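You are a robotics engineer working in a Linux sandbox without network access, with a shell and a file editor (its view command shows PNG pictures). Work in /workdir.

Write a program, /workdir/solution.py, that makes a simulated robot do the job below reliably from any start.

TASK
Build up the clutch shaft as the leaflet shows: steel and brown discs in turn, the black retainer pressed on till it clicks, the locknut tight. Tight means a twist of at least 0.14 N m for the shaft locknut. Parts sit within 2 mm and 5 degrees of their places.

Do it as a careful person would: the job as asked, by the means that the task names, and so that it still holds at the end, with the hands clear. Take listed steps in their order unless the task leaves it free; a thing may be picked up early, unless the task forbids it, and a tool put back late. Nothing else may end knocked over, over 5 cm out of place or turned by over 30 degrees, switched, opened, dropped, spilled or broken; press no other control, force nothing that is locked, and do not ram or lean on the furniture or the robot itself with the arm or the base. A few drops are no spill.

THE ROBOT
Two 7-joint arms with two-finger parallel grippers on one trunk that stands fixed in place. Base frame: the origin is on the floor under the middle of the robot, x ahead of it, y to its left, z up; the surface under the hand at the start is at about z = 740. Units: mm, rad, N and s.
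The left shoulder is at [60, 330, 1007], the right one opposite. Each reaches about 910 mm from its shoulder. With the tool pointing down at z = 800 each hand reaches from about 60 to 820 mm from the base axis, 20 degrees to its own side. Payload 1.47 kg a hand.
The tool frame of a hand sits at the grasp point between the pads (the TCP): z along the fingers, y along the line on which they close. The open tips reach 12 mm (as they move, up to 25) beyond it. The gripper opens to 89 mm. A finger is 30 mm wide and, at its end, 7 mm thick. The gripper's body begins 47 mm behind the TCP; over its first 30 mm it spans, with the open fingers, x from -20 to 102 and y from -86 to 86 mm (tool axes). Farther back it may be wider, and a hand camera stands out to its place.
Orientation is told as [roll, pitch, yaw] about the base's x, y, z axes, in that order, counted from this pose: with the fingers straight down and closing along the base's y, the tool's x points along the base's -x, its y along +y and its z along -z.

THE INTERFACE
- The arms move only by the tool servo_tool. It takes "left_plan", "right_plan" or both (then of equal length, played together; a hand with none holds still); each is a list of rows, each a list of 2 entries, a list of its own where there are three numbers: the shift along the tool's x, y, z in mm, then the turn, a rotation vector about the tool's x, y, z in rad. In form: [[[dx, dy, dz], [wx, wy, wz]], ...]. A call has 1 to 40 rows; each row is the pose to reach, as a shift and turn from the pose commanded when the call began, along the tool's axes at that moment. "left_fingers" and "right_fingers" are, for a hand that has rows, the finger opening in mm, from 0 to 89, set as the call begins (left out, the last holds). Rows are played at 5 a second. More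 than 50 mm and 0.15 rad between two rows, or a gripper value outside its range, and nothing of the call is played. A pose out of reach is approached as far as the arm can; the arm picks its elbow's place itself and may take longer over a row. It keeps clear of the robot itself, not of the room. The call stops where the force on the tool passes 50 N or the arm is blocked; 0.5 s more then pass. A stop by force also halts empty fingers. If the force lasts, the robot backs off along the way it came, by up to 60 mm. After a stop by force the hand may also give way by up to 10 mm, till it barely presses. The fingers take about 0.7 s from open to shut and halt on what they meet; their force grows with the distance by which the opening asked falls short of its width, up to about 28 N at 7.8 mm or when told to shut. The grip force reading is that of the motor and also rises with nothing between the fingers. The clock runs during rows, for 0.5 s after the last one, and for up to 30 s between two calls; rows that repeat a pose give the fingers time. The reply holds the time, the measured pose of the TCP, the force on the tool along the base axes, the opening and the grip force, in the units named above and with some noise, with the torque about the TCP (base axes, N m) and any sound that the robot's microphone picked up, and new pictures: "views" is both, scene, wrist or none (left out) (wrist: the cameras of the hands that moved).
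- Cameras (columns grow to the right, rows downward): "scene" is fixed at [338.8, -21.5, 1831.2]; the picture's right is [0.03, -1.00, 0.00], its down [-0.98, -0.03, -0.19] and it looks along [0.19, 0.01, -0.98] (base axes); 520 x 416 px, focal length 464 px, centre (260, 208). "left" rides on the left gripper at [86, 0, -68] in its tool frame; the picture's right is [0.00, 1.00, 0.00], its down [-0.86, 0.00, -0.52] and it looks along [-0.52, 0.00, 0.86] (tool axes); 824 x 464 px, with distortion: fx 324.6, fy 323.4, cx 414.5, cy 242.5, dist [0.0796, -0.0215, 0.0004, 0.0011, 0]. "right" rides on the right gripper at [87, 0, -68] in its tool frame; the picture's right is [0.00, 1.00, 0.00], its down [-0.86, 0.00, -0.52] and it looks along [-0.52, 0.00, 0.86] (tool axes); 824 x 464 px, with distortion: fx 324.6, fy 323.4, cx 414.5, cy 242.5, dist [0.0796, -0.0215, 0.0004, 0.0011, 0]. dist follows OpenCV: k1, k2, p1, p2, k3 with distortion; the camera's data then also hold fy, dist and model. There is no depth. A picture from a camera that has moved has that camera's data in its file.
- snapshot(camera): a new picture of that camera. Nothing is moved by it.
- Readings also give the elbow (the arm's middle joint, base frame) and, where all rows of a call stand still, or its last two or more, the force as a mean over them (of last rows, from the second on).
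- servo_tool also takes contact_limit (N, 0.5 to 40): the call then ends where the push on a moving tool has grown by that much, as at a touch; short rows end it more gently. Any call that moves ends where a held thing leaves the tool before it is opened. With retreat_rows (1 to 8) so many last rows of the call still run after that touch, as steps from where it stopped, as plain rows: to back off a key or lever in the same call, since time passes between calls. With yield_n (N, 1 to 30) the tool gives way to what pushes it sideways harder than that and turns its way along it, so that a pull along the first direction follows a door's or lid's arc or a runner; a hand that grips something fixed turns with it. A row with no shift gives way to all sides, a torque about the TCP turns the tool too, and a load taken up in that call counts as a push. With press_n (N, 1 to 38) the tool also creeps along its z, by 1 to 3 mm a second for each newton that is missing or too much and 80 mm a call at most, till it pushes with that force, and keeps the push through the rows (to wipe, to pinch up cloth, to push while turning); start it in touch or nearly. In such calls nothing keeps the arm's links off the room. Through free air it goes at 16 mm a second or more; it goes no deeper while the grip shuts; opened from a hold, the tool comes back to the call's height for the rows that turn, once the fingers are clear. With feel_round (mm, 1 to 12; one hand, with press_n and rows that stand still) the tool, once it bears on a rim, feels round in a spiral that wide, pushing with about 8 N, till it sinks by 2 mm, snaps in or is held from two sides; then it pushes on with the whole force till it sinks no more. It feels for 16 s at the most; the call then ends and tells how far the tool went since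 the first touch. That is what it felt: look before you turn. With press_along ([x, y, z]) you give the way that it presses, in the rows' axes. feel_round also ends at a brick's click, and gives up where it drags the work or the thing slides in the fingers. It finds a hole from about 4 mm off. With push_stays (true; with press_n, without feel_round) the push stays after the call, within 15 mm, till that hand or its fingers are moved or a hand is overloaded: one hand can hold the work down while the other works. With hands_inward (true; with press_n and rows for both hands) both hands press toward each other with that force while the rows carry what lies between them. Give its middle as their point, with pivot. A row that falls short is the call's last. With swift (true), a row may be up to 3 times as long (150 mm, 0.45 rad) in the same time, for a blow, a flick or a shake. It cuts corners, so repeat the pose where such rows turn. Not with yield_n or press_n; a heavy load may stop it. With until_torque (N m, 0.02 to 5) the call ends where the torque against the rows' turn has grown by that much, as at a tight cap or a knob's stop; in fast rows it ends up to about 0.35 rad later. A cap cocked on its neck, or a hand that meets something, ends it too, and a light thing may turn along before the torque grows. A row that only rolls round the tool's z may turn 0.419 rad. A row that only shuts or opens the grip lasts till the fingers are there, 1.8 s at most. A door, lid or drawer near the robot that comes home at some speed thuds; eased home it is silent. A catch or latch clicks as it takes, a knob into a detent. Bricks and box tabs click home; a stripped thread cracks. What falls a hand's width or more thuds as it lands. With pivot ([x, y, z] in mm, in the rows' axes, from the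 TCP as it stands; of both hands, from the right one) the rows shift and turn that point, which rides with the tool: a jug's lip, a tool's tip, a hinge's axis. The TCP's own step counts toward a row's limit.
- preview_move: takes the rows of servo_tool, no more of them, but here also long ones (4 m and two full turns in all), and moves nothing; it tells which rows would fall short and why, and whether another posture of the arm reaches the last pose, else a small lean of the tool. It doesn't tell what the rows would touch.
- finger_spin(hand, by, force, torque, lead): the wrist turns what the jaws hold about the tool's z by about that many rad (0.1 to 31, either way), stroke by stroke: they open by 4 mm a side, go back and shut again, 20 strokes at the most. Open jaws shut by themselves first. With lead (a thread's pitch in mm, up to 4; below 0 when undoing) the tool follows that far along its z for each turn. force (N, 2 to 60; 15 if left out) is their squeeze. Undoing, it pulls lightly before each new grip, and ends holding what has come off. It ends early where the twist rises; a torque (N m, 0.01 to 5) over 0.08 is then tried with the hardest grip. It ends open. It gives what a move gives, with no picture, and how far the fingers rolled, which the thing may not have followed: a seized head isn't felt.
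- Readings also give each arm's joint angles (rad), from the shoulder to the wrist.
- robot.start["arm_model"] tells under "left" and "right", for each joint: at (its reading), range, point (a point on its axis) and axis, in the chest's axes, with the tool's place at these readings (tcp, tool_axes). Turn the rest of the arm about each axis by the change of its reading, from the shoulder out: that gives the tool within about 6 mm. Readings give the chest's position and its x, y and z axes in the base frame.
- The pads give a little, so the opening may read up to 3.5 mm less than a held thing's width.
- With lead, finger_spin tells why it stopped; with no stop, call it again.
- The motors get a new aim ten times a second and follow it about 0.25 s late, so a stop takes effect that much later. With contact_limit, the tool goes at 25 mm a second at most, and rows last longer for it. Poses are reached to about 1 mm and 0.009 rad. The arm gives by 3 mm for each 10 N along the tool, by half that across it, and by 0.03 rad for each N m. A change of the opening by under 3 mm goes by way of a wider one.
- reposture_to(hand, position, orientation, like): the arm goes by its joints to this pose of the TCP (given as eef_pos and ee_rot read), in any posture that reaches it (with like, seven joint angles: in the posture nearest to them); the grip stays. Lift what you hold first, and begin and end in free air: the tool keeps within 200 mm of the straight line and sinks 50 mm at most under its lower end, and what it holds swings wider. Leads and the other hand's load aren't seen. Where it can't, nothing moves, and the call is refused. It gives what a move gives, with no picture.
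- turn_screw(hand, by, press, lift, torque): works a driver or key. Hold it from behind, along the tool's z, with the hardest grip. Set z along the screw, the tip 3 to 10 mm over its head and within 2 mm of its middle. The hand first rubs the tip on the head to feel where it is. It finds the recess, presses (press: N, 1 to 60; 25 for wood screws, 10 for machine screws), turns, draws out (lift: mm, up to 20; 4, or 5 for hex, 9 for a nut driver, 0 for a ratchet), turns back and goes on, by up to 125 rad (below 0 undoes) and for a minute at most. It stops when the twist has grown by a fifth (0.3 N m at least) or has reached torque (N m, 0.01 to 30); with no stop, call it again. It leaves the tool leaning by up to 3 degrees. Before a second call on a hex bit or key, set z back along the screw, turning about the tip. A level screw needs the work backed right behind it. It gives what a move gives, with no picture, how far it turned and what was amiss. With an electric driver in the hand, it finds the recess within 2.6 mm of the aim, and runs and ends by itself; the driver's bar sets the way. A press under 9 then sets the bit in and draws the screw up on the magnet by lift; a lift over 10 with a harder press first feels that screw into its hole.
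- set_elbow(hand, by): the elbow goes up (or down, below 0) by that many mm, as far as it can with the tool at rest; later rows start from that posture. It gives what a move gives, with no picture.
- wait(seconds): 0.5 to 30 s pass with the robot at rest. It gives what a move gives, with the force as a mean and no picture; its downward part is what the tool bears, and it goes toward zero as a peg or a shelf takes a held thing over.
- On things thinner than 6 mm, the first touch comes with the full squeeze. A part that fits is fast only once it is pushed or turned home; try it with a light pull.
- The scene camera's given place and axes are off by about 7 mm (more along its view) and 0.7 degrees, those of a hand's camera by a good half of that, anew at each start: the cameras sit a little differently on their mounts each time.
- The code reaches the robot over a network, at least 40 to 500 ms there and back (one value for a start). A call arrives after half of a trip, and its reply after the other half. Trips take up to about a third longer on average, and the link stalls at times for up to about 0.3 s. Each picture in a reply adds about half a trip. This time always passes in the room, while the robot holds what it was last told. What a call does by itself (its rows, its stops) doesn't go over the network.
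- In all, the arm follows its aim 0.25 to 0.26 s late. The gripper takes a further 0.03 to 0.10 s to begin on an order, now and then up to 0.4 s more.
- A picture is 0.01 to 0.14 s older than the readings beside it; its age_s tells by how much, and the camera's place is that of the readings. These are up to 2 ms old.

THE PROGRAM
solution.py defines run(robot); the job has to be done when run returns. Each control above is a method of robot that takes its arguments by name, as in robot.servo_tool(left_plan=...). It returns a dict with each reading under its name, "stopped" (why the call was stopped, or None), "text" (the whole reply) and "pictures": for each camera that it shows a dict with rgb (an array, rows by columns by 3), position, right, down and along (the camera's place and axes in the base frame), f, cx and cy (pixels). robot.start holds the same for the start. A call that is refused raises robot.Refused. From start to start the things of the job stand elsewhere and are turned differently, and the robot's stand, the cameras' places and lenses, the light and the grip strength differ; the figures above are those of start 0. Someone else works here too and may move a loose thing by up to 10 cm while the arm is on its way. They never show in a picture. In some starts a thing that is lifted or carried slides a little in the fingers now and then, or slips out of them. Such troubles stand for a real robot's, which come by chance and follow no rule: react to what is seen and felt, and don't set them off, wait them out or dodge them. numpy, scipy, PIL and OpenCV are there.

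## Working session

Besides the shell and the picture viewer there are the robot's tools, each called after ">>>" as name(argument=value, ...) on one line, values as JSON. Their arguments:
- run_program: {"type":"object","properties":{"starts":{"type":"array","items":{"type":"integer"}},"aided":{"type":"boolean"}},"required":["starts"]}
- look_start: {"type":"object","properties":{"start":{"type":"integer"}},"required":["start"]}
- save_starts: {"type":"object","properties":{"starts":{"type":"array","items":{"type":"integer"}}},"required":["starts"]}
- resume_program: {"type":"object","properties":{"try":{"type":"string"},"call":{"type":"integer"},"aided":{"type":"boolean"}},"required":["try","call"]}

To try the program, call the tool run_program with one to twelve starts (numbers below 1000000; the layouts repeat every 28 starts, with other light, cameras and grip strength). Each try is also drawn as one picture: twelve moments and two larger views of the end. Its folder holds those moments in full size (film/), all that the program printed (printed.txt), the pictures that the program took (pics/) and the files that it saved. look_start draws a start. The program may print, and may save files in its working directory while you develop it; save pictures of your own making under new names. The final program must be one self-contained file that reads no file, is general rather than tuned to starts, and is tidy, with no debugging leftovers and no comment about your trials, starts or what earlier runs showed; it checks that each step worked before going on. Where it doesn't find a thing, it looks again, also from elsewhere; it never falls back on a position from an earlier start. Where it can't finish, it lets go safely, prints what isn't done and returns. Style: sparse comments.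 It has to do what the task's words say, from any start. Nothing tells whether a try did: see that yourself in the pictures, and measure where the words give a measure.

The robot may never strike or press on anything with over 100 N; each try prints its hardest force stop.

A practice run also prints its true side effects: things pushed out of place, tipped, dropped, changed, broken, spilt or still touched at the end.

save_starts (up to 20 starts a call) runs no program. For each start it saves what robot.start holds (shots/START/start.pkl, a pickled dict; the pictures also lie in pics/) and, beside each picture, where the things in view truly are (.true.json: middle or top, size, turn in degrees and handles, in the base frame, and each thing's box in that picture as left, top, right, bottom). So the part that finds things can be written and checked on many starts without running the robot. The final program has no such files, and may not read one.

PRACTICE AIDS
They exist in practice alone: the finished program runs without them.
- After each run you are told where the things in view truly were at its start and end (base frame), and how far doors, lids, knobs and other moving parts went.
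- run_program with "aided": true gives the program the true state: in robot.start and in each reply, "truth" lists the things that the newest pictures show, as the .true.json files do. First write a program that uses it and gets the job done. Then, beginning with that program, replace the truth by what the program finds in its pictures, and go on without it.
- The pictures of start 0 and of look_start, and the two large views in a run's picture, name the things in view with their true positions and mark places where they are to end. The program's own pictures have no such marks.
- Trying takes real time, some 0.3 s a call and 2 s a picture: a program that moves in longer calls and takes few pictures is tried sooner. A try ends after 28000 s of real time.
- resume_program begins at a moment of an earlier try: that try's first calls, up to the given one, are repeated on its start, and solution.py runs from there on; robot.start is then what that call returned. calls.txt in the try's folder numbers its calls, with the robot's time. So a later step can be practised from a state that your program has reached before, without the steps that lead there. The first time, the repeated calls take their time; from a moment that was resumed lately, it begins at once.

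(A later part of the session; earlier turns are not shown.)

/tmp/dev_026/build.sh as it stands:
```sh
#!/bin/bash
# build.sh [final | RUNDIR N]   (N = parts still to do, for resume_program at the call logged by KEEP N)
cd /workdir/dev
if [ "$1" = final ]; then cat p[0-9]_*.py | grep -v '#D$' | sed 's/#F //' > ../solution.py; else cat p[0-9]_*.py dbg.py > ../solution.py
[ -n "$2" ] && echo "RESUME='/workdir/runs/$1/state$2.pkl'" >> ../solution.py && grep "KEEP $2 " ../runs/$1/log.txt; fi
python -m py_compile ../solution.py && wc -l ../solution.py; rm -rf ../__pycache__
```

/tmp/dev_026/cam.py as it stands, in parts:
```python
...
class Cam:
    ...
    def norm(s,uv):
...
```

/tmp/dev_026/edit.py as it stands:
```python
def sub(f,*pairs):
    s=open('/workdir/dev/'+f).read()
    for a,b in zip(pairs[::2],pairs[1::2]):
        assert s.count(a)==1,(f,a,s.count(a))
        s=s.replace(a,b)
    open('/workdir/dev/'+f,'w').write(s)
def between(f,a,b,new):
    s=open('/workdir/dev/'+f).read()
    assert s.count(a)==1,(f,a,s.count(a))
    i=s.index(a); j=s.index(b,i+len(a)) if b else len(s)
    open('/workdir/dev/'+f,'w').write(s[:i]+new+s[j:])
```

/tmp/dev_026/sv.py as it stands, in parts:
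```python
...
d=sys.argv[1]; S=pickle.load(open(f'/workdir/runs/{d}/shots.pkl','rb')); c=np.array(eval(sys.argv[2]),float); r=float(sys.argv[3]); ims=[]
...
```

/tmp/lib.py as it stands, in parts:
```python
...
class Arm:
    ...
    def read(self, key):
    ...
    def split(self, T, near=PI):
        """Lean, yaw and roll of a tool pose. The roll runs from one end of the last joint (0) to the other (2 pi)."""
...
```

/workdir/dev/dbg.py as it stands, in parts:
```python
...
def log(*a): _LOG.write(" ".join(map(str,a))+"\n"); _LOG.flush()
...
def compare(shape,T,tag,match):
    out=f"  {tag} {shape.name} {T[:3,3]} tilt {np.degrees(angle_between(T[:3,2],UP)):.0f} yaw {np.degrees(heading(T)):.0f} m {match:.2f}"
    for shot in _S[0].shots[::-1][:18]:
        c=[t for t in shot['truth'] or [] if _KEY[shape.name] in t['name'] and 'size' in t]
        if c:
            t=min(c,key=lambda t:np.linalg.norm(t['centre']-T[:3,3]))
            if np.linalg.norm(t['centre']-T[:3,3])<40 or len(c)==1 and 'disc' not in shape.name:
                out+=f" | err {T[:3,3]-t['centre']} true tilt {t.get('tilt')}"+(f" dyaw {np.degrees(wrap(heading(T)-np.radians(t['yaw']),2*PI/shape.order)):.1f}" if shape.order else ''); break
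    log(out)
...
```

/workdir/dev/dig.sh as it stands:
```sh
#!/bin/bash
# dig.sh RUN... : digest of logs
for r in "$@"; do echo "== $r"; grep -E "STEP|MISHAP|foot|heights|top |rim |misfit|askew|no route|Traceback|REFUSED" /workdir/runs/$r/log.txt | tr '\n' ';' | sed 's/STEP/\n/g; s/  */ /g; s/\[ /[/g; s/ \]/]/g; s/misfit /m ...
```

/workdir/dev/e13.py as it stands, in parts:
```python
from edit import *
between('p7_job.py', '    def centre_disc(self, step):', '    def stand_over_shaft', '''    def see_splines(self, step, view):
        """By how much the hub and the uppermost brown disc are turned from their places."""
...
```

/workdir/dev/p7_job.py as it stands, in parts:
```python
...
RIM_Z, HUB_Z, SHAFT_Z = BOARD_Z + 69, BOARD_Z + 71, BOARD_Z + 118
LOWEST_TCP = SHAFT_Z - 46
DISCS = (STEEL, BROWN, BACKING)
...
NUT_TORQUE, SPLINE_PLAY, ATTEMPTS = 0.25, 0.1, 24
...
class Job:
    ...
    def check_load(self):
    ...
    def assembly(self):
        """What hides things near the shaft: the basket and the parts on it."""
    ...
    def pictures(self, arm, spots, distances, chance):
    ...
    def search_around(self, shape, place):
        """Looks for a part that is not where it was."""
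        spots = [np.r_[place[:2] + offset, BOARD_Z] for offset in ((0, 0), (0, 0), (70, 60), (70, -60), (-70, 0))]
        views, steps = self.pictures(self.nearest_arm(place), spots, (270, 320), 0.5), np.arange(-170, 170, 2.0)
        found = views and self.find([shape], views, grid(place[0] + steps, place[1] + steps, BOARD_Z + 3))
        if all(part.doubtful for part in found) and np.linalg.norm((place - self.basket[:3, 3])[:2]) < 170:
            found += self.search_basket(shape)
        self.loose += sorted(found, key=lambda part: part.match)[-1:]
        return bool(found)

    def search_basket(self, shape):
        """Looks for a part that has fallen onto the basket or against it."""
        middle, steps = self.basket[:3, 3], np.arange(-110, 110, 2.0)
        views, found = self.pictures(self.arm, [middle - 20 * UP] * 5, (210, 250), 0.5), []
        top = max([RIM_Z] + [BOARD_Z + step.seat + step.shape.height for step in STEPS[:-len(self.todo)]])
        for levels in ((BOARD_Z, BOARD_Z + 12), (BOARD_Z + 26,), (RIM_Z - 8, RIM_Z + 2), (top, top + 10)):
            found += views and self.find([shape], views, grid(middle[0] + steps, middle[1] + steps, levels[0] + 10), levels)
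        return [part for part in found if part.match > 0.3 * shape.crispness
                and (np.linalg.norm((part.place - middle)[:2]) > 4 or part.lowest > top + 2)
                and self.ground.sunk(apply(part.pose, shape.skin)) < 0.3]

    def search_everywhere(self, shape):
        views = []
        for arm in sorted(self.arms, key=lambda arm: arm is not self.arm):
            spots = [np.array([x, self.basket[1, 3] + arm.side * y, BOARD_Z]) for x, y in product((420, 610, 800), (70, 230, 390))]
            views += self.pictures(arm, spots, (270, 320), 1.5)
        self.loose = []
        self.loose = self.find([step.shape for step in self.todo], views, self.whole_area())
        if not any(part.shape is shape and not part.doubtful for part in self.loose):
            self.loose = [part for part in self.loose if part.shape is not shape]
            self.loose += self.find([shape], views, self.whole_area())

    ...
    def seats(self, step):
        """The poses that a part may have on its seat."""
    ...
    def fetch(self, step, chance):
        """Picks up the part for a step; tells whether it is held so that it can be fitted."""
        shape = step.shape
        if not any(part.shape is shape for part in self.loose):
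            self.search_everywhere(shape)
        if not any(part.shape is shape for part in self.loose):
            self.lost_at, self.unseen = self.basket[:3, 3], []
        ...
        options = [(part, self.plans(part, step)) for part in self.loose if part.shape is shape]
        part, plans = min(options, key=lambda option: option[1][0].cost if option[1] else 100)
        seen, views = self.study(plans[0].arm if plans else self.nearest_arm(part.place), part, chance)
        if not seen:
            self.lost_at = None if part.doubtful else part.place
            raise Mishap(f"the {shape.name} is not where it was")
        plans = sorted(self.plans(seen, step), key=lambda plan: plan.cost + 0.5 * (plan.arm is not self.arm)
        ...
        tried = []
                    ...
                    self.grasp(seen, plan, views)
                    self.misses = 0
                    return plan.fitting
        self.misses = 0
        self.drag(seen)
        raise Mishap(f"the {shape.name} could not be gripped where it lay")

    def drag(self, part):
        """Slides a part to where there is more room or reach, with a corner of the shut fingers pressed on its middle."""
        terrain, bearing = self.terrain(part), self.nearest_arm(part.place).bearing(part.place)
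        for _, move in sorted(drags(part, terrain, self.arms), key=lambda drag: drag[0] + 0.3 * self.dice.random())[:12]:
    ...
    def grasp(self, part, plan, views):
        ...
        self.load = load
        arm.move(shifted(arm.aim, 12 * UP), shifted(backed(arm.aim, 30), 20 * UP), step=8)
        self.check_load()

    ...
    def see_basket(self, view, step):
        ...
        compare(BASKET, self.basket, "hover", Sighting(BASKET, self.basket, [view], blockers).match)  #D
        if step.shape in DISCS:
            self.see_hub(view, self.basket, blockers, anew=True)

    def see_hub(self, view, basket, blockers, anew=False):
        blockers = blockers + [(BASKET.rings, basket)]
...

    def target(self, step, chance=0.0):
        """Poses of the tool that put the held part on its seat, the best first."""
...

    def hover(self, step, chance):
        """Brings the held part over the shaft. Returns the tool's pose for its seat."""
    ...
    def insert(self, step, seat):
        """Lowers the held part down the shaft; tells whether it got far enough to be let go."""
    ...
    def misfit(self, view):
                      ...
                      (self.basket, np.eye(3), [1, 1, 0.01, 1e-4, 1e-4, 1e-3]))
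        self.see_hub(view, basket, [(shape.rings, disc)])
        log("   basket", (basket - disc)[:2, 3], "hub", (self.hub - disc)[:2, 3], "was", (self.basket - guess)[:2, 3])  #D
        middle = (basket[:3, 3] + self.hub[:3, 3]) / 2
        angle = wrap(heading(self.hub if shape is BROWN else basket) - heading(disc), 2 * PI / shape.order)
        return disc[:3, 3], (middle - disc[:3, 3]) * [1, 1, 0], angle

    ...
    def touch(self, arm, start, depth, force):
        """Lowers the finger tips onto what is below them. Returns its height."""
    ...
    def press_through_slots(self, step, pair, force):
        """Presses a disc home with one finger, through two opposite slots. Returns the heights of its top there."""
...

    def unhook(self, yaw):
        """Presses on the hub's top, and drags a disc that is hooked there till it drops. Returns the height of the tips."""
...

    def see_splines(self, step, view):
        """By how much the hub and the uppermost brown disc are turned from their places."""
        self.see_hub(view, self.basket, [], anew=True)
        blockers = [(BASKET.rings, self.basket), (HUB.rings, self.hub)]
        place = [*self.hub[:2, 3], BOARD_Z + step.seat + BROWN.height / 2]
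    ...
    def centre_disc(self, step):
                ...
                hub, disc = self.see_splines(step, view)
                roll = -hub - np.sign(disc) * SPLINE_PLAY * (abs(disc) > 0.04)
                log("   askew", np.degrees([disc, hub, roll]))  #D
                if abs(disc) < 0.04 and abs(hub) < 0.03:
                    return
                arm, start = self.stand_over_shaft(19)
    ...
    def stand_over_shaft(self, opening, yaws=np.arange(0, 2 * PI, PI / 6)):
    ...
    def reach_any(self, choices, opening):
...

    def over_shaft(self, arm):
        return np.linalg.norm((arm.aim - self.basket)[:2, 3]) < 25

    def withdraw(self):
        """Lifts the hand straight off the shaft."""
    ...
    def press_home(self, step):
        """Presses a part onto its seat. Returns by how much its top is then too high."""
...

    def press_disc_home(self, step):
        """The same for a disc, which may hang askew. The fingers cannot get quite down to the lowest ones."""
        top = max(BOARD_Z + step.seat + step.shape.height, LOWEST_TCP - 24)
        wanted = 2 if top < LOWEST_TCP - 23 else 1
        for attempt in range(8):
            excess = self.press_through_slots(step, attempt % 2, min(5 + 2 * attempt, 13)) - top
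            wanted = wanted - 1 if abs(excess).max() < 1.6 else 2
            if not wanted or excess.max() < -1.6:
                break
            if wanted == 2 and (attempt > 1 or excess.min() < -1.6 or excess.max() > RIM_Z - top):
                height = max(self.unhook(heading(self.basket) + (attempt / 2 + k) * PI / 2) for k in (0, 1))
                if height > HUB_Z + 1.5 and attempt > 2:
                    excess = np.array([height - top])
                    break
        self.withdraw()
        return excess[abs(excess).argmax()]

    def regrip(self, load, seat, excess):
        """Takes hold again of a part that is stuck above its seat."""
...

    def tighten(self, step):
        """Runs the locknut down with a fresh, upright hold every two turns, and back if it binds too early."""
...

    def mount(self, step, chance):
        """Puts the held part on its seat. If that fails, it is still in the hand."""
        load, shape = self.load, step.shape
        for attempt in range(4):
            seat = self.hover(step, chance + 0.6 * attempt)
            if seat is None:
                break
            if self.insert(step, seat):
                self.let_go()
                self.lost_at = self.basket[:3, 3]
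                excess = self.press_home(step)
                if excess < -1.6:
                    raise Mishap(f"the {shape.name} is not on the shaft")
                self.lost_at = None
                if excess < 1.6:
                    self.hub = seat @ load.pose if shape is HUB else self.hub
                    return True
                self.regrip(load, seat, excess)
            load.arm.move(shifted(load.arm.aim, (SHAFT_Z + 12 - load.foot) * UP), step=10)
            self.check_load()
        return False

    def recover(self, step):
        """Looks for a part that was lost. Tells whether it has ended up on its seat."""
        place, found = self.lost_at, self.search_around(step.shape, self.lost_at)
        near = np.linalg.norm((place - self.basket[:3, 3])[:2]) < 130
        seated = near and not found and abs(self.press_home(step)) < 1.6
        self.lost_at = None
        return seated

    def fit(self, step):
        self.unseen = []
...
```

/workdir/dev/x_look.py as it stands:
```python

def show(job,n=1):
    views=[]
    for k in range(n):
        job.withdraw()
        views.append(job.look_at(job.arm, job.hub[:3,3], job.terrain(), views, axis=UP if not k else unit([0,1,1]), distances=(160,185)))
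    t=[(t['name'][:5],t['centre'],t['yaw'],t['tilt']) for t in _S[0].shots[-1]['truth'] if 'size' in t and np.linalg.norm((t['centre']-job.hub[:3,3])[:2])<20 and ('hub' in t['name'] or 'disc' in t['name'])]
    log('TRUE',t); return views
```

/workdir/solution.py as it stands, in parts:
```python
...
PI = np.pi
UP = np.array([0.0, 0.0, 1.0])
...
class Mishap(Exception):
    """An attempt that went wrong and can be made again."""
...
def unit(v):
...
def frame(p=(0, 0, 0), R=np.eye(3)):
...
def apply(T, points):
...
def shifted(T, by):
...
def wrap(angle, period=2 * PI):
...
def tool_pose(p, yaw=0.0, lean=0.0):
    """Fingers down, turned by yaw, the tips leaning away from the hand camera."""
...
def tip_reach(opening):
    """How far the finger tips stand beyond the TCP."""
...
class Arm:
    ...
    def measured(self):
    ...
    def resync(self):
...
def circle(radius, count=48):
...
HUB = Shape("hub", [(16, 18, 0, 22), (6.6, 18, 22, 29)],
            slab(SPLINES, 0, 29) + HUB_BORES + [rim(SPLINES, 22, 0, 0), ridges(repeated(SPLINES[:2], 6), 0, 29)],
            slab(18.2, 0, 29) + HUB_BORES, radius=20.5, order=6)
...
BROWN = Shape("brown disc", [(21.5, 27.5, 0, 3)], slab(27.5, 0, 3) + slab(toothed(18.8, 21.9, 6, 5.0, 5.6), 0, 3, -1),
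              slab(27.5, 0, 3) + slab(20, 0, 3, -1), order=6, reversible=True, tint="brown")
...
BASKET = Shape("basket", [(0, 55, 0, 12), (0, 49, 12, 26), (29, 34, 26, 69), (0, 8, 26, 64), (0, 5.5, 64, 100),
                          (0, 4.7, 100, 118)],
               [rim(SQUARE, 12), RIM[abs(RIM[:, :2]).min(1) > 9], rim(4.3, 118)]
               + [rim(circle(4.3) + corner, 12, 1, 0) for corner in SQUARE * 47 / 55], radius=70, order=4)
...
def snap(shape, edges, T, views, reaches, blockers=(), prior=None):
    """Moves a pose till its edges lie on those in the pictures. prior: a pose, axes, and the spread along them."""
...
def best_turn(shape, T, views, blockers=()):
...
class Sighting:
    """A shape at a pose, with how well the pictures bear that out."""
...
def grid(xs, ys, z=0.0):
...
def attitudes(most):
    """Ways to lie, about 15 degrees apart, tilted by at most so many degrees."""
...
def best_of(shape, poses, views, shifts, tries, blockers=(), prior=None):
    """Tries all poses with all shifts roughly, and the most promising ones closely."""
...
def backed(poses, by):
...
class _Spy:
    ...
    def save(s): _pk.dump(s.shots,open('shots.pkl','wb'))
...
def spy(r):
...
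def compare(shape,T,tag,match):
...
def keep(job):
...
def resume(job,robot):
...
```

View /workdir/dev/m.png

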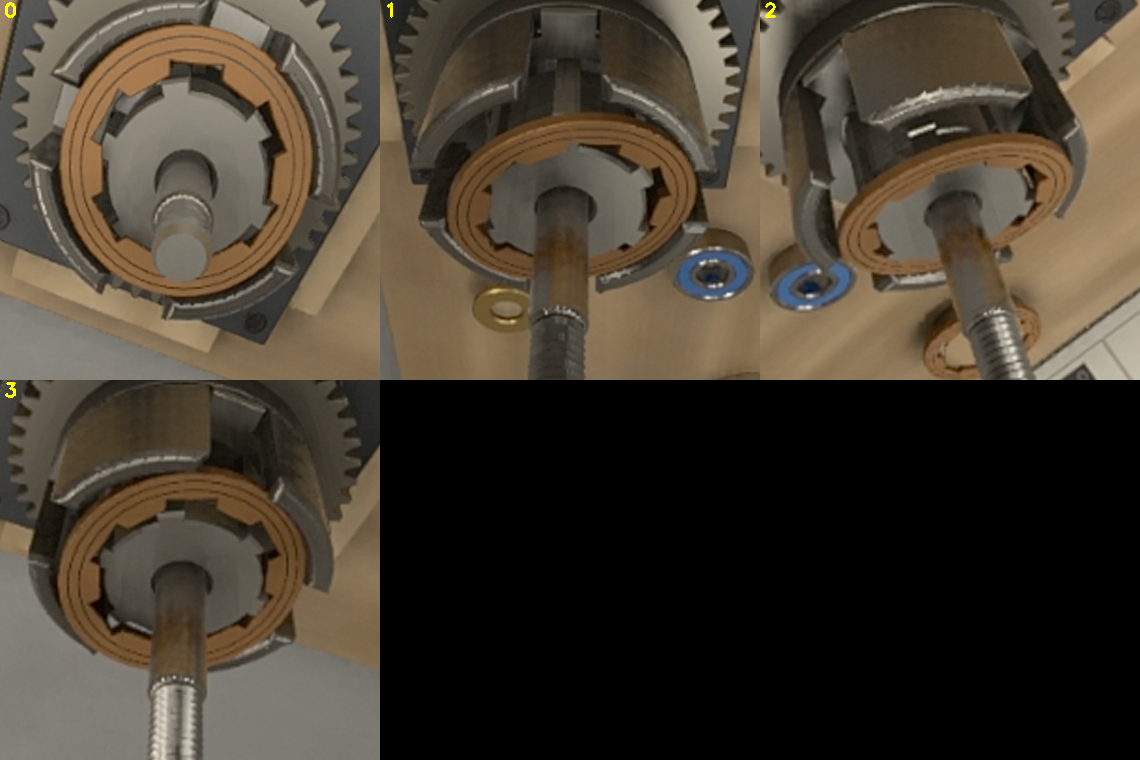

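```bash
cd /workdir/runs; python - <<'E'
import re,glob,numpy as np
hov,clo,bas=[],[],[]
for f in sorted(glob.glob('0[23]*/log.txt')):
    if f<'024': continue
    L=open(f).read().split('\n'); n=0;ab=[]
    for i,l in enumerate(L):
        if l.startswith('STEP'): step=l[5:-2]
        m=re.search(r'hover hub.* m ([-\d.]+) \| err \[(.*?)\].*dyaw (\S+)',l)
        if m:
            row=[float(m[1]),*map(float,m[2].split()[:2]),float(m[3])]
            if L[i+1].startswith('   basket'):
                clo.append(row)
                b=re.findall(r'\[(.*?)\]',L[i+1]); bas.append([float(m[1]),*(np.array(b[1].split(),float)-np.array(b[0].split(),float))])
            elif 'hover basket' in L[i-1]: hov.append(row)
        if l.startswith('   foot') and 'tips' in l: n+=1; first=True
        if l.startswith('   heights'):
            h=np.array(re.search(r'\[(.*)\]',l)[1].split(),float)
            if h.max()>5.5: ab.append((step[:5],n,h.round().tolist()))
    if n: print(f[:12],n,ab)
for name,a in (('hover',hov),('close',clo)):
    a=np.array(a); print(name,len(a),'match pct',np.percentile(a[:,0],[5,25,50,90]).round(2),'|dyaw| pct',np.percentile(abs(a[:,3]),[50,90,97,100]).round(1))
    for lo,hi in ((0,.2),(.2,.3),(.3,.4),(.4,1)):
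        k=(a[:,0]>=lo)&(a[:,0]<hi)
        if k.any(): print('  ',lo,k.sum(),'dyaw rms %.1f max %.1f'%(np.sqrt((a[k,3]**2).mean()),abs(a[k,3]).max()),'xy rms',np.sqrt((a[k,1:3]**2).mean(0)).round(2))
b=np.array(bas)
for lo,hi in ((0,.2),(.2,.3),(.3,.4),(.4,1)):
    k=(b[:,0]>=lo)&(b[:,0]<hi); print('hub-basket',lo,k.sum(),np.sqrt((b[k,1:]**2).sum(1).mean()).round(2))
E
cd ../dev; python sv.py 033_start60 555,-120,822 42 44 45 46 48 >/dev/null
```

```text
024_start21/ 7 []
024_start26/ 7 []
024_start6/l 5 []
026_start48/ 7 []
029_start57/ 7 []
029_start61/ 7 []
029_start68/ 7 [('steel', 1, [4.0, 11.0])]
029_start71/ 7 []
030_start71/ 1 []
033_start59/ 7 []
033_start60/ 2 [('brown', 2, [13.0, 1.0]), ('brown', 2, [12.0, 1.0])]
033_start78/ 7 []
033_start83/ 7 []
hover 78 match pct [0.23 0.42 0.46 0.54] |dyaw| pct [0.7 2.5 3.3 9.6]
   0 3 dyaw rms 3.1 max 4.2 xy rms [0.72 1.88]
   0.2 5 dyaw rms 4.8 max 9.6 xy rms [0.85 0.71]
   0.3 6 dyaw rms 1.5 max 3.1 xy rms [0.55 0.5 ]
   0.4 64 dyaw rms 1.2 max 3.2 xy rms [0.5  0.41]
close 212 match pct [0.14 0.31 0.38 0.51] |dyaw| pct [ 1.   4.8  8.9 15.2]
   0 28 dyaw rms 6.4 max 9.8 xy rms [0.52 1.92]
   0.2 18 dyaw rms 5.3 max 15.2 xy rms [1.01 0.45]
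   0.3 66 dyaw rms 2.5 max 13.5 xy rms [0.54 0.54]
   0.4 100 dyaw rms 1.1 max 2.9 xy rms [0.49 0.67]
hub-basket 0 28 0.41
hub-basket 0.2 18 0.62
hub-basket 0.3 66 0.62
hub-basket 0.4 100 0.6
```

View /workdir/dev/m.png

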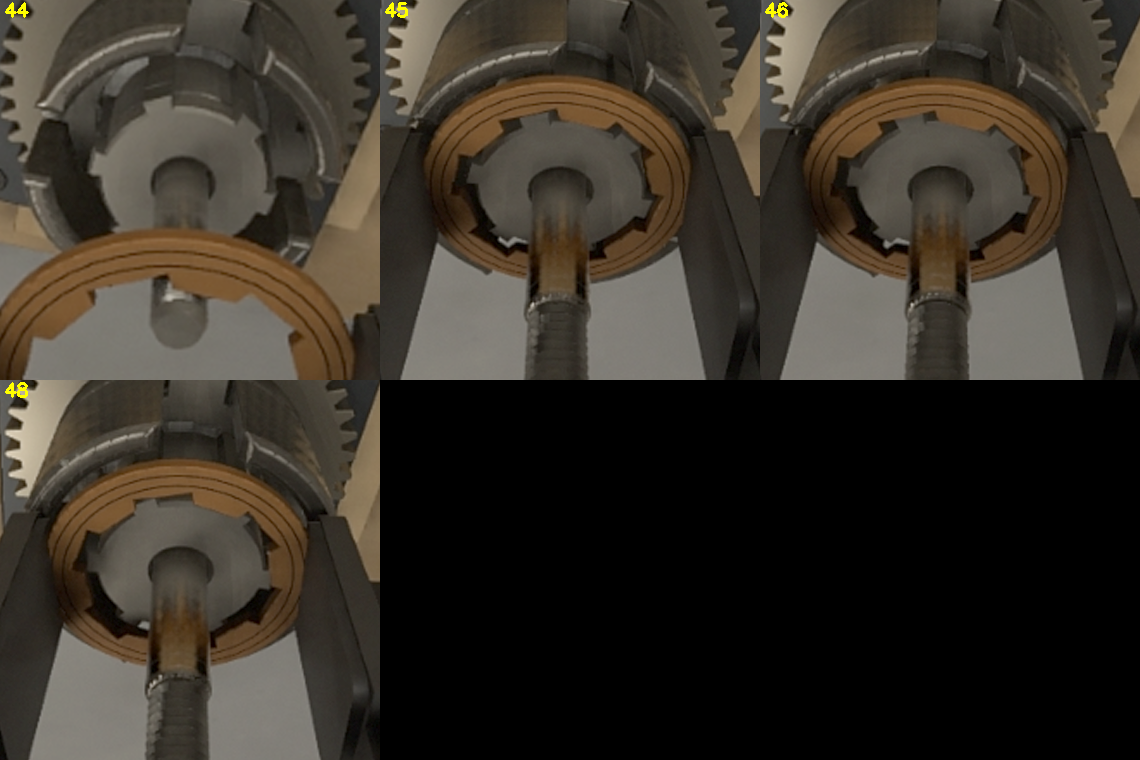

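```bash
cd /workdir/dev; cp -r /workdir/dev /tmp/dev_before_e14 2>/dev/null
cat > e14.py <<'E'
from edit import *
sub('p7_job.py',
'''        if step.shape in DISCS:
            self.see_hub(view, self.basket, blockers, anew=True)
''', '''        if step.shape in DISCS:
            self.see_hub(view, blockers)
''')
between('p7_job.py', '    def see_hub(self', '    def target(self', '''    def see_hub(self, view, blockers=()):
        blockers = [*blockers, (BASKET.rings, self.basket)]
        hub = frame([*self.basket[:2, 3], HUB_Z - HUB.height / 2], self.hub[:3, :3])
        fits = [Sighting(HUB, snap(HUB, HUB.edges, start, [view], (0.8, 0.6, 0.4), blockers,
                                   (start, np.eye(3), [0.5, 0.5, 0.01, 1e-4, 1e-4, 0.2])), [view], blockers)
                for start in (hub, best_turn(HUB, hub, [view], blockers))]
        best = fits[1] if fits[1].match > fits[0].match + 0.05 else fits[0]
        self.hub = best.pose if best.match > 0.3 else hub
        compare(HUB, self.hub, "hover", best.match)  #D

''')
sub('p7_job.py',
'''        self.see_hub(view, basket, [(shape.rings, disc)])
        log("   basket", (basket - disc)[:2, 3], "hub", (self.hub - disc)[:2, 3], "was", (self.basket - guess)[:2, 3])  #D
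        middle = (basket[:3, 3] + self.hub[:3, 3]) / 2
''', '''        hub = frame([*basket[:2, 3], self.hub[2, 3]], self.hub[:3, :3])
        hub = snap(HUB, HUB.edges, hub, [view], (0.8, 0.6, 0.4), [(shape.rings, disc), (BASKET.rings, basket)],
                   (hub, np.eye(3), [0.5, 0.5, 0.01, 1e-4, 1e-4, 1e-3]))
        log("   basket", (basket - disc)[:2, 3], "hub", (hub - disc)[:2, 3], "was", (self.basket - guess)[:2, 3])  #D
        middle = (basket[:3, 3] + hub[:3, 3]) / 2
''',
'''        self.see_hub(view, self.basket, [], anew=True)
        blockers''', '''        self.see_hub(view)
        blockers''',
'''                if abs(disc) < 0.04 and abs(hub) < 0.03:
''', '''                if abs(disc) < 0.04 and abs(hub) < 0.03 and abs(disc - hub) < 0.045:
''',
'''                roll = -hub - np.sign(disc) * SPLINE_PLAY * (abs(disc) > 0.04)
''', '''                roll = (-np.sign(disc) * SPLINE_PLAY if abs(disc) >= 0.04 else disc / 2) - hub
''')
between('p7_job.py', '    def unhook(self, yaw):', '    def see_splines', '''    def unhook(self, disc):
        """Presses on the high side of a disc that is hooked on the hub, and draws it back to the middle."""
        points, middle = apply(disc.pose, np.c_[circle(25), np.full(48, disc.shape.height / 2)]), self.basket[:3, 3]
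        high = points[points[:, 2].argmax()]
        way, opening = unit((high - disc.place) * [1, 1, 0]), 60
        move = (middle + 25.5 * way - high) * [1, 1, 0]
        tcp = high - (opening / 2 + 3) * way + tip_reach(opening) * UP
        choices = [[tool_pose([*tcp[:2], SHAFT_Z + 38], yaw), tool_pose(tcp, yaw), tool_pose(tcp + move, yaw)]
                   for yaw in np.arctan2(way[1], way[0]) + np.array([-PI / 2, PI / 2])]
        self.withdraw()
        arm, (_, start, _) = self.reach_any(choices, opening)
        arm.move(shifted(start, 6 * UP), step=20)
        arm.move(shifted(start, -8 * UP), step=1.5, contact_limit=3)
        log("   unhook", move, round(arm.measured()[2, 3] - tip_reach(opening), 1))  #D
        arm.move(shifted(arm.aim, move), step=1, rest=2, press_n=5)
        arm.resync()
        log("   unhooked", round(arm.measured()[2, 3] - tip_reach(opening), 1))  #D
        self.withdraw()

''')
between('p7_job.py', '    def press_disc_home(self', '    def tighten(self', '''    def press_disc_home(self, step):
        """The same for a disc, which may hang askew. The fingers cannot get quite down to the lowest ones."""
        top = max(BOARD_Z + step.seat + step.shape.height, LOWEST_TCP - 24)
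        arm, start = self.stand_over_shaft(40)
        height = self.touch(arm, start, start[2, 3] - tip_reach(40) - RIM_Z + 2, 3)
        log("   rim", round(height, 1))  #D
        if height > HUB_Z + 1.5:
            return height - top
        wanted = 2 if top < LOWEST_TCP - 23 else 1
        for attempt in range(5):
            excess = self.press_through_slots(step, attempt % 2, 5 + 2 * attempt) - top
            wanted = wanted - 1 if abs(excess).max() < 1.6 else 2
            if not wanted or excess.min() < -1.6 and attempt or excess.max() > RIM_Z - top:
                break
        self.withdraw()
        return excess.max() if excess.max() > 1.6 else excess.min()

''')
between('p7_job.py', '    def mount(self', '    def fit(self', '''    def mount(self, step, chance):
        """Puts the held part on its seat. If it will not go down the shaft, it stays in the hand."""
        load = self.load
        for attempt in range(4):
            seat = self.hover(step, chance + 0.6 * attempt)
            if seat is None:
                break
            if self.insert(step, seat):
                self.let_go()
                self.lost_at = self.basket[:3, 3]
                if abs(self.press_home(step)) > 1.6:
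                    raise Mishap(f"the {step.shape.name} is not on its seat")
                self.lost_at = None
                self.hub = seat @ load.pose if step.shape is HUB else self.hub
                return True
            load.arm.move(shifted(load.arm.aim, (SHAFT_Z + 12 - load.foot) * UP), step=10)
            self.check_load()
        return False

    def recover(self, step):
        """Looks for a part that was lost. Tells whether it has ended up on its seat."""
        near = np.linalg.norm((self.lost_at - self.basket[:3, 3])[:2]) < 130
        found = near and self.search_shaft(step) or self.search_around(step.shape, self.lost_at)
        excess = self.press_home(step) if near and not found else -np.inf
        if excess > 1.6:
            raise Mishap(f"the {step.shape.name} is stuck above its seat")
        self.lost_at = None
        return excess > -1.6

''')
sub('p7_job.py',
'''    def search_everywhere(self, shape):
''', '''    def search_shaft(self, step):
        """Looks for a part that hangs round the shaft, above its seat and within reach of the fingers."""
        shape, seat, blockers = step.shape, self.seats(step)[0], self.assembly()
        highest = HUB_Z + 8 if shape in DISCS else SHAFT_Z + shape.height / 2 + 3
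        views = self.pictures(self.arm, [np.r_[seat[:2, 3], (RIM_Z + highest) / 2]] * 3, (185, 230), 0.5)
        poses = [frame([*seat[:2, 3], z], R) for z in np.arange(seat[2, 3], highest, 3) for R in attitudes(45)]
        steps = np.arange(-8, 9, 2.0)
        part = views and best_of(shape, poses, views, grid(steps, steps).reshape(-1, 3), 5, blockers)
        if part: compare(shape, part.pose, "shaft", part.match)  #D
        hangs = (part and part.match > 0.3 * shape.crispness and self.round_shaft(part.place)
                 and part.place[2] > seat[2, 3] + 3 and apply(part.pose, shape.hull)[:, 2].max() > RIM_Z + 2)
        self.loose += [part] if hangs else []
        return bool(hangs)

    def search_everywhere(self, shape):
''',
'''        part, plans = min(options, key=lambda option: option[1][0].cost if option[1] else 100)
''', '''        part, plans = min(options, key=lambda option: (option[0].lowest < PEG_Z + 4, option[1][0].cost if option[1] else 100))
''',
'''            self.lost_at = None if part.doubtful else part.place
''', '''            self.lost_at = None if part.doubtful and not self.round_shaft(part.place) else part.place
''',
'''        self.misses = 0
        self.drag(seen)
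''', '''        self.misses = 0
        if self.round_shaft(seen.place):
            self.loose.remove(seen)
            self.lost_at = seen.place
            if shape in DISCS:
                self.unhook(seen)
        else:
            self.drag(seen)
''',
'''        arm.move(shifted(arm.aim, 12 * UP), shifted(backed(arm.aim, 30), 20 * UP), step=8)
''', '''        clear = (shifted(arm.aim, (SHAFT_Z + 8 - part.lowest) * UP) if self.round_shaft(part.place)
                 else shifted(backed(arm.aim, 30), 20 * UP))
        arm.move(shifted(arm.aim, 12 * UP), clear, step=8)
''',
'''    def over_shaft(self, arm):
        return np.linalg.norm((arm.aim - self.basket)[:2, 3]) < 25
''', '''    def round_shaft(self, place, within=12):
        return np.linalg.norm(place[:2] - self.basket[:2, 3]) < within

    def over_shaft(self, arm):
        return self.round_shaft(arm.aim[:3, 3], 25)
''',
'''        near = np.linalg.norm((self.lost_at - self.basket[:3, 3])[:2]) < 130
''', '''        near = self.round_shaft(self.lost_at, 130)
''',
'''and np.linalg.norm((place - self.basket[:3, 3])[:2]) < 170:''', '''and self.round_shaft(place, 170):''',
'''                and (np.linalg.norm((part.place - middle)[:2]) > 4 or part.lowest > top + 2)
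''', '''                and (not self.round_shaft(part.place, 4) or part.lowest > top + 2)
''')
E
python e14.py; cat > x_bad.py <<'E'

_mis=Job.misfit; _lg=Job.let_go; _BAD=[None]
def misfit(self,view):
    d,s,a=_mis(self,view)
    if ERRORS.get(len(self.todo)):
        dx,dy,da=ERRORS[len(self.todo)][0]; s=s+[dx,dy,0]; a=wrap(a+np.radians(da),2*PI/self.load.shape.order)
    return d,s,a
def let_go(self):
    if ERRORS.get(len(self.todo)): log('DROP bad',ERRORS[len(self.todo)].pop(0))
    _lg(self)
Job.misfit,Job.let_go=misfit,let_go
def run(robot):
    robot=spy(robot); job=Job(robot); resume(job,robot)
    try:
        if LOST: job.lost_at=job.basket[:3,3]; job.arm=job.arms[1]; job.loose.remove([p for p in job.loose if p.shape is BROWN and p.place[0]<660][0])
        for _ in range(COUNT):
            keep(job); job.fit(job.todo[0]); job.todo.pop(0)
    except Exception: log(_tb.format_exc()); print(_tb.format_exc()[-600:])
    robot.save()
E
./build.sh 033_start60 10; cat x_bad.py >> ../solution.py; echo "LOST=1; COUNT=2; ERRORS={10:[(2,0,0)],9:[(0,2,0),(0,0,6)]}" >> ../solution.py; sed -i 's/|misfit|askew|/|askew|DROP|  shaft|  close|  plan|unhook|/' dig.sh
```

```text
KEEP 10 call 228
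2095 ../solution.py
```

>>> resume_program(try="033_start60", call=274, aided=true)

```text
start 60: the program ran to its end; ended at 1131 s after 484 calls; force stops 0; side effects: none; picture: runs/035_start60/film.png
truly, at the start (base frame, mm): clutch piston middle [455.0, -228.0, 758.0], turned 180.0 degrees; green return spring middle [481.0, 72.0, 759.0], turned -43.0 degrees; splined hub middle [822.0, -376.0, 754.0], turned 69.0 degrees; lugged steel disc middle [710.0, -15.0, 762.0], turned -90.0 degrees; brown sintered disc middle [710.0, -225.0, 762.0], turned -90.0 degrees; lugged steel disc middle [640.0, 85.0, 762.0], turned -90.0 degrees; brown sintered disc middle [640.0, -325.0, 762.0], turned -90.0 degrees; lugged steel disc middle [710.0, 185.0, 762.0], turned -90.0 degrees; brown sintered disc middle [710.0, -425.0, 762.0], turned -90.0 degrees; thick backing disc middle [733.0, 85.0, 765.0], turned -90.0 degrees; brass thrust washer middle [530.0, -245.0, 762.0], turned -90.0 degrees; clutch pinion middle [733.0, -325.0, 760.0], turned -90.0 degrees; blue sealed bearing middle [611.0, -223.0, 757.0], turned 35.0 degrees; black spring retainer middle [556.0, 209.0, 756.0], turned 154.0 degrees; shaft locknut middle [613.0, -454.0, 759.0], turned 102.0 degrees; clutch basket middle [555.0, -120.0, 811.0], turned -90.0 degrees
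truly, at the end (base frame, mm): clutch piston middle [556.0, -120.0, 793.0], turned -112.0 degrees; splined hub middle [556.0, -119.0, 809.0], turned 141.0 degrees; lugged steel disc middle [710.0, -15.0, 762.0], turned -90.0 degrees; brown sintered disc middle [710.0, -225.0, 762.0], turned -90.0 degrees; lugged steel disc middle [555.0, -119.0, 794.0], turned -90.0 degrees; brown sintered disc middle [555.0, -119.0, 797.0], turned -45.0 degrees; lugged steel disc middle [555.0, -119.0, 800.0], turned -88.0 degrees; brown sintered disc middle [710.0, -425.0, 762.0], turned -90.0 degrees; thick backing disc middle [733.0, 85.0, 765.0], turned -90.0 degrees; brass thrust washer middle [530.0, -245.0, 762.0], turned -90.0 degrees; clutch pinion middle [733.0, -325.0, 760.0], turned -90.0 degrees; blue sealed bearing middle [611.0, -223.0, 757.0], turned 35.0 degrees; shaft locknut middle [613.0, -454.0, 759.0], turned 102.0 degrees; clutch basket middle [555.0, -120.0, 811.0], turned -90.0 degrees; clutch kit board middle [625.0, -120.0, 751.0], turned -90.0 degrees; clutch leaflet middle [887.0, -108.0, 873.0], turned -89.0 degrees
Trying again: the brown disc is not on its seat.
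Trying again: the brown disc is not on its seat.
Trying again: the brown disc could not be gripped where it lay.
Trying again: the brown disc could not be gripped where it lay.
Trying again: the brown disc could not be gripped where it lay.
Trying again: the brown disc could not be gripped where it lay.
Trying again: the brown disc could not be gripped where it lay.
Trying again: the brown disc could not be gripped where it lay.
Trying again: the brown disc could not be gripped where it lay.
A brown disc is on its seat, but could not be centred in its play.
```

```bash
cd /workdir/dev; grep -vE "^      #|hover|basket \[|misfit|before|KEEP|in hand" ../runs/035_start60/log.txt | sed 's/  */ /g; s/brown disc/br/; s/true tilt/tt/' | cut -c1-140 | tr '\n' ';' | sed 's/STEP/\n/g'
```

```text
 br 0; shaft br [ 557.57 -119.85 823.59] tilt 10 yaw 79 m 0.62 | err [0.57 0.15 1.59] tt 10 dyaw -0.1; close br [ 557.04 -119.64 823.47] tilt 10 yaw 139 m 0.61 | err [0.04 0.36 1.47] tt 10 dyaw 0.1; plan right 3.13 True 69.2 [-0.14 0. -0.99 -0. 0. 21.47]; foot 823.2 w 51.4 tips 821.1;DROP bad (2, 0, 0); rim 825.9;MISHAP the br is not on its seat;
 br 1; shaft br [ 556.19 -117.43 824.87] tilt 6 yaw 41 m 0.64 | err [ 0.19 -0.43 1.87] tt 6 dyaw 0.1; close br [ 556.34 -117.04 824.13] tilt 5 yaw 41 m 0.59 | err [ 0.34 -0.04 1.13] tt 6 dyaw -0.0; plan left 1.72 True 69.2 [-0.07 0. -1. 0. 0. 19.97]; foot 823.0 w 55.5 tips 821.1; rim 825.8;MISHAP the br is not on its seat;
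 br 2; shaft br [ 554.15 -117.62 818.2 ] tilt 21 yaw -152 m 0.45 | err [0.15 0.38 2.2 ] tt 26 dyaw -0.1; close br [ 554.52 -118.24 818.05] tilt 26 yaw -152 m 0.52 | err [ 0.52 -0.24 2.05] tt 26 dyaw 0.2; unhook [ 2.64 -3.51 -0. ] 827.2; unhooked 820.7;MISHAP the br could not be gripped where it lay;
 br 3; shaft br [ 556.04 -121.7 818.58] tilt 26 yaw 87 m 0.52 | err [0.04 0.3 1.58] tt 26 dyaw -1.6; close br [ 555.48 -121.44 818.49] tilt 25 yaw 28 m 0.59 | err [-0.52 0.56 1.49] tt 26 dyaw -1.3; unhook [-2.03 5.7 -0. ] 827.5; unhooked 820.4;MISHAP the br could not be gripped where it lay;
 br 4; shaft br [ 554.38 -118.31 817.77] tilt 26 yaw -152 m 0.53 | err [ 0.38 -0.31 1.77] tt 26 dyaw -0.4; close br [ 554.54 -118.54 817.4 ] tilt 26 yaw -152 m 0.56 | err [ 0.54 -0.54 1.4 ] tt 26 dyaw 0.0; unhook [ 2.57 -3.16 -0. ] 828.3; unhooked 821.1;MISHAP the br could not be gripped where it lay;
 br 5; shaft br [ 556.92 -123.07 820.23] tilt 30 yaw 90 m 0.47 | err [-0.08 -0.07 3.23] tt 31 dyaw -3.1; close br [ 557.24 -122.86 818.91] tilt 32 yaw 90 m 0.47 | err [0.24 0.14 1.91] tt 31 dyaw -2.7; unhook [-5.76 7.39 -0. ] 829.9; unhooked 820.6;MISHAP the br could not be gripped where it lay;
 br 6; shaft br [ 552.45 -117.74 818.45] tilt 34 yaw -92 m 0.50 | err [0.45 0.26 1.45] tt 34 dyaw -4.7; close br [ 552.41 -117.73 818.34] tilt 35 yaw -91 m 0.50 | err [0.41 0.27 1.34] tt 34 dyaw -4.3; unhook [ 7.98 -3.78 -0. ] 832.1; unhooked 827.9;MISHAP the br could not be gripped where it lay;
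 br 7; shaft br [ 552.26 -117.91 817.43] tilt 36 yaw -89 m 0.47 | err [ 0.26 -0.91 1.43] tt 37 dyaw -5.0; close br [ 552.25 -117.62 817.67] tilt 36 yaw -89 m 0.48 | err [ 0.25 -0.62 1.67] tt 37 dyaw -5.1; unhook [ 8.6 -3.88 -0. ] 832.2; unhooked 824.6;MISHAP the br could not be gripped where it lay;
 br 8; shaft br [ 554.83 -120.06 819.99] tilt 16 yaw -86 m 0.58 | err [-0.17 -0.06 1.99] tt 16 dyaw -0.3; close br [ 554.76 -119.43 820.14] tilt 17 yaw -87 m 0.56 | err [-0.24 0.57 2.14] tt 16 dyaw -0.9; unhook [ 2.44 -0. -0. ] 820.6; unhooked 818.8;MISHAP the br could not be gripped where it lay;
 br 9; shaft br [ 554.67 -118.77 795.93] tilt 19 yaw 123 m 0.22 | err [-0.33 1.23 -1.07] tt 0 dyaw 29.1; rim 821.1; heights [1.1 1.51]; heights [1.5 2.01]; seated br [ 555.93 -119.86 797.3 ] tilt 0 yaw -26 m 0.40 | err [0.93 0.14 0.3 ] tt 0 dyaw 0.6; askew [ 3.51 -3.4 -2.33]; seated br [ 555.57 -118.76 797.3 ] tilt 0 yaw -44 m 0.18 | err [0.57 1.24 0.3 ] tt 0 dyaw -14.7; askew [-13.8 -3.4 9.13]; seated br [ 555.17 -118.67 797.3 ] tilt 0 yaw -38 m 0.23 | err [0.17 1.33 0.3 ] tt 0 dyaw -9.4; askew [-8.53 -3.4 9.13]; seated br [ 555.53 -118.69 797.3 ] tilt 0 yaw -32 m 0.28 | err [-0.47 0.31 0.3 ] tt 0 dyaw -7.2; askew [-2.31 -3.4 9.13]; seated br [ 555.32 -118.53 797.3 ] tilt 0 yaw -27 m 0.21 | err [0.32 0.47 0.3 ] tt 0 dyaw -11.7; askew [ 3.21 -3.4 -2.33]; seated br [ 555.63 -119.5 797.3 ] tilt 0 yaw -16 m 0.36 | err [ 0.63 -0.5 0.3 ] tt 0 dyaw -1.0; askew [ 13.92 20.87 -26.6 ]; seated br [ 556.33 -118.59 797.3 ] tilt 0 yaw 23 m 0.26 | err [0.33 0.41 0.3 ] tt 0 dyaw -1.3; askew [ -7.42 -16.25 21.98]; seated br [ 555.6 -118.61 797.3 ] tilt 0 yaw 14 m 0.13 | err [-0.4 0.39 0.3 ] tt 0 dyaw -16.0; askew [-16.15 -16.25 21.98]; seated br [ 555.38 -118.25 797.3 ] tilt 0 yaw 20 m 0.15 | err [0.38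 0.75 0.3 ] tt 0 dyaw 28.3; askew [ -9.77 -16.25 21.98]; seated br [ 555.59 -118.53 797.3 ] tilt 0 yaw 6 m 0.21 | err [0.59 1.47 0.3 ] tt 0 dyaw -4.7; askew [-23.79 -16.25 21.98]; seated br [ 555.34 -118.3 797.3 ] tilt 0 yaw 7 m 0.19 | err [-0.66 1.7 0.3 ] tt 0 dyaw -27.4; askew [-23.53 -16.25 21.98]; seated br [ 555.56 -118.18 797.3 ] tilt 0 yaw 20 m 0.19 | err [0.56 0.82 0.3 ] tt 0 dyaw 27.4; askew [ -9.72 -16.25 21.98];
 steel disc 0; close steel disc [710.35 185.55 761.44] tilt 1 yaw -180 m 0.71 | err [ 0.35 0.55 -0.56] tt 0 dyaw 0.5; plan left 0.0 True 82.4 [ 0. 0. -1. 0. 0. 16.34]; foot 820.8 w 68.0 tips 819.7;DROP bad (0, 2, 0); rim 820.5; heights [-0.2 -0.4];
```

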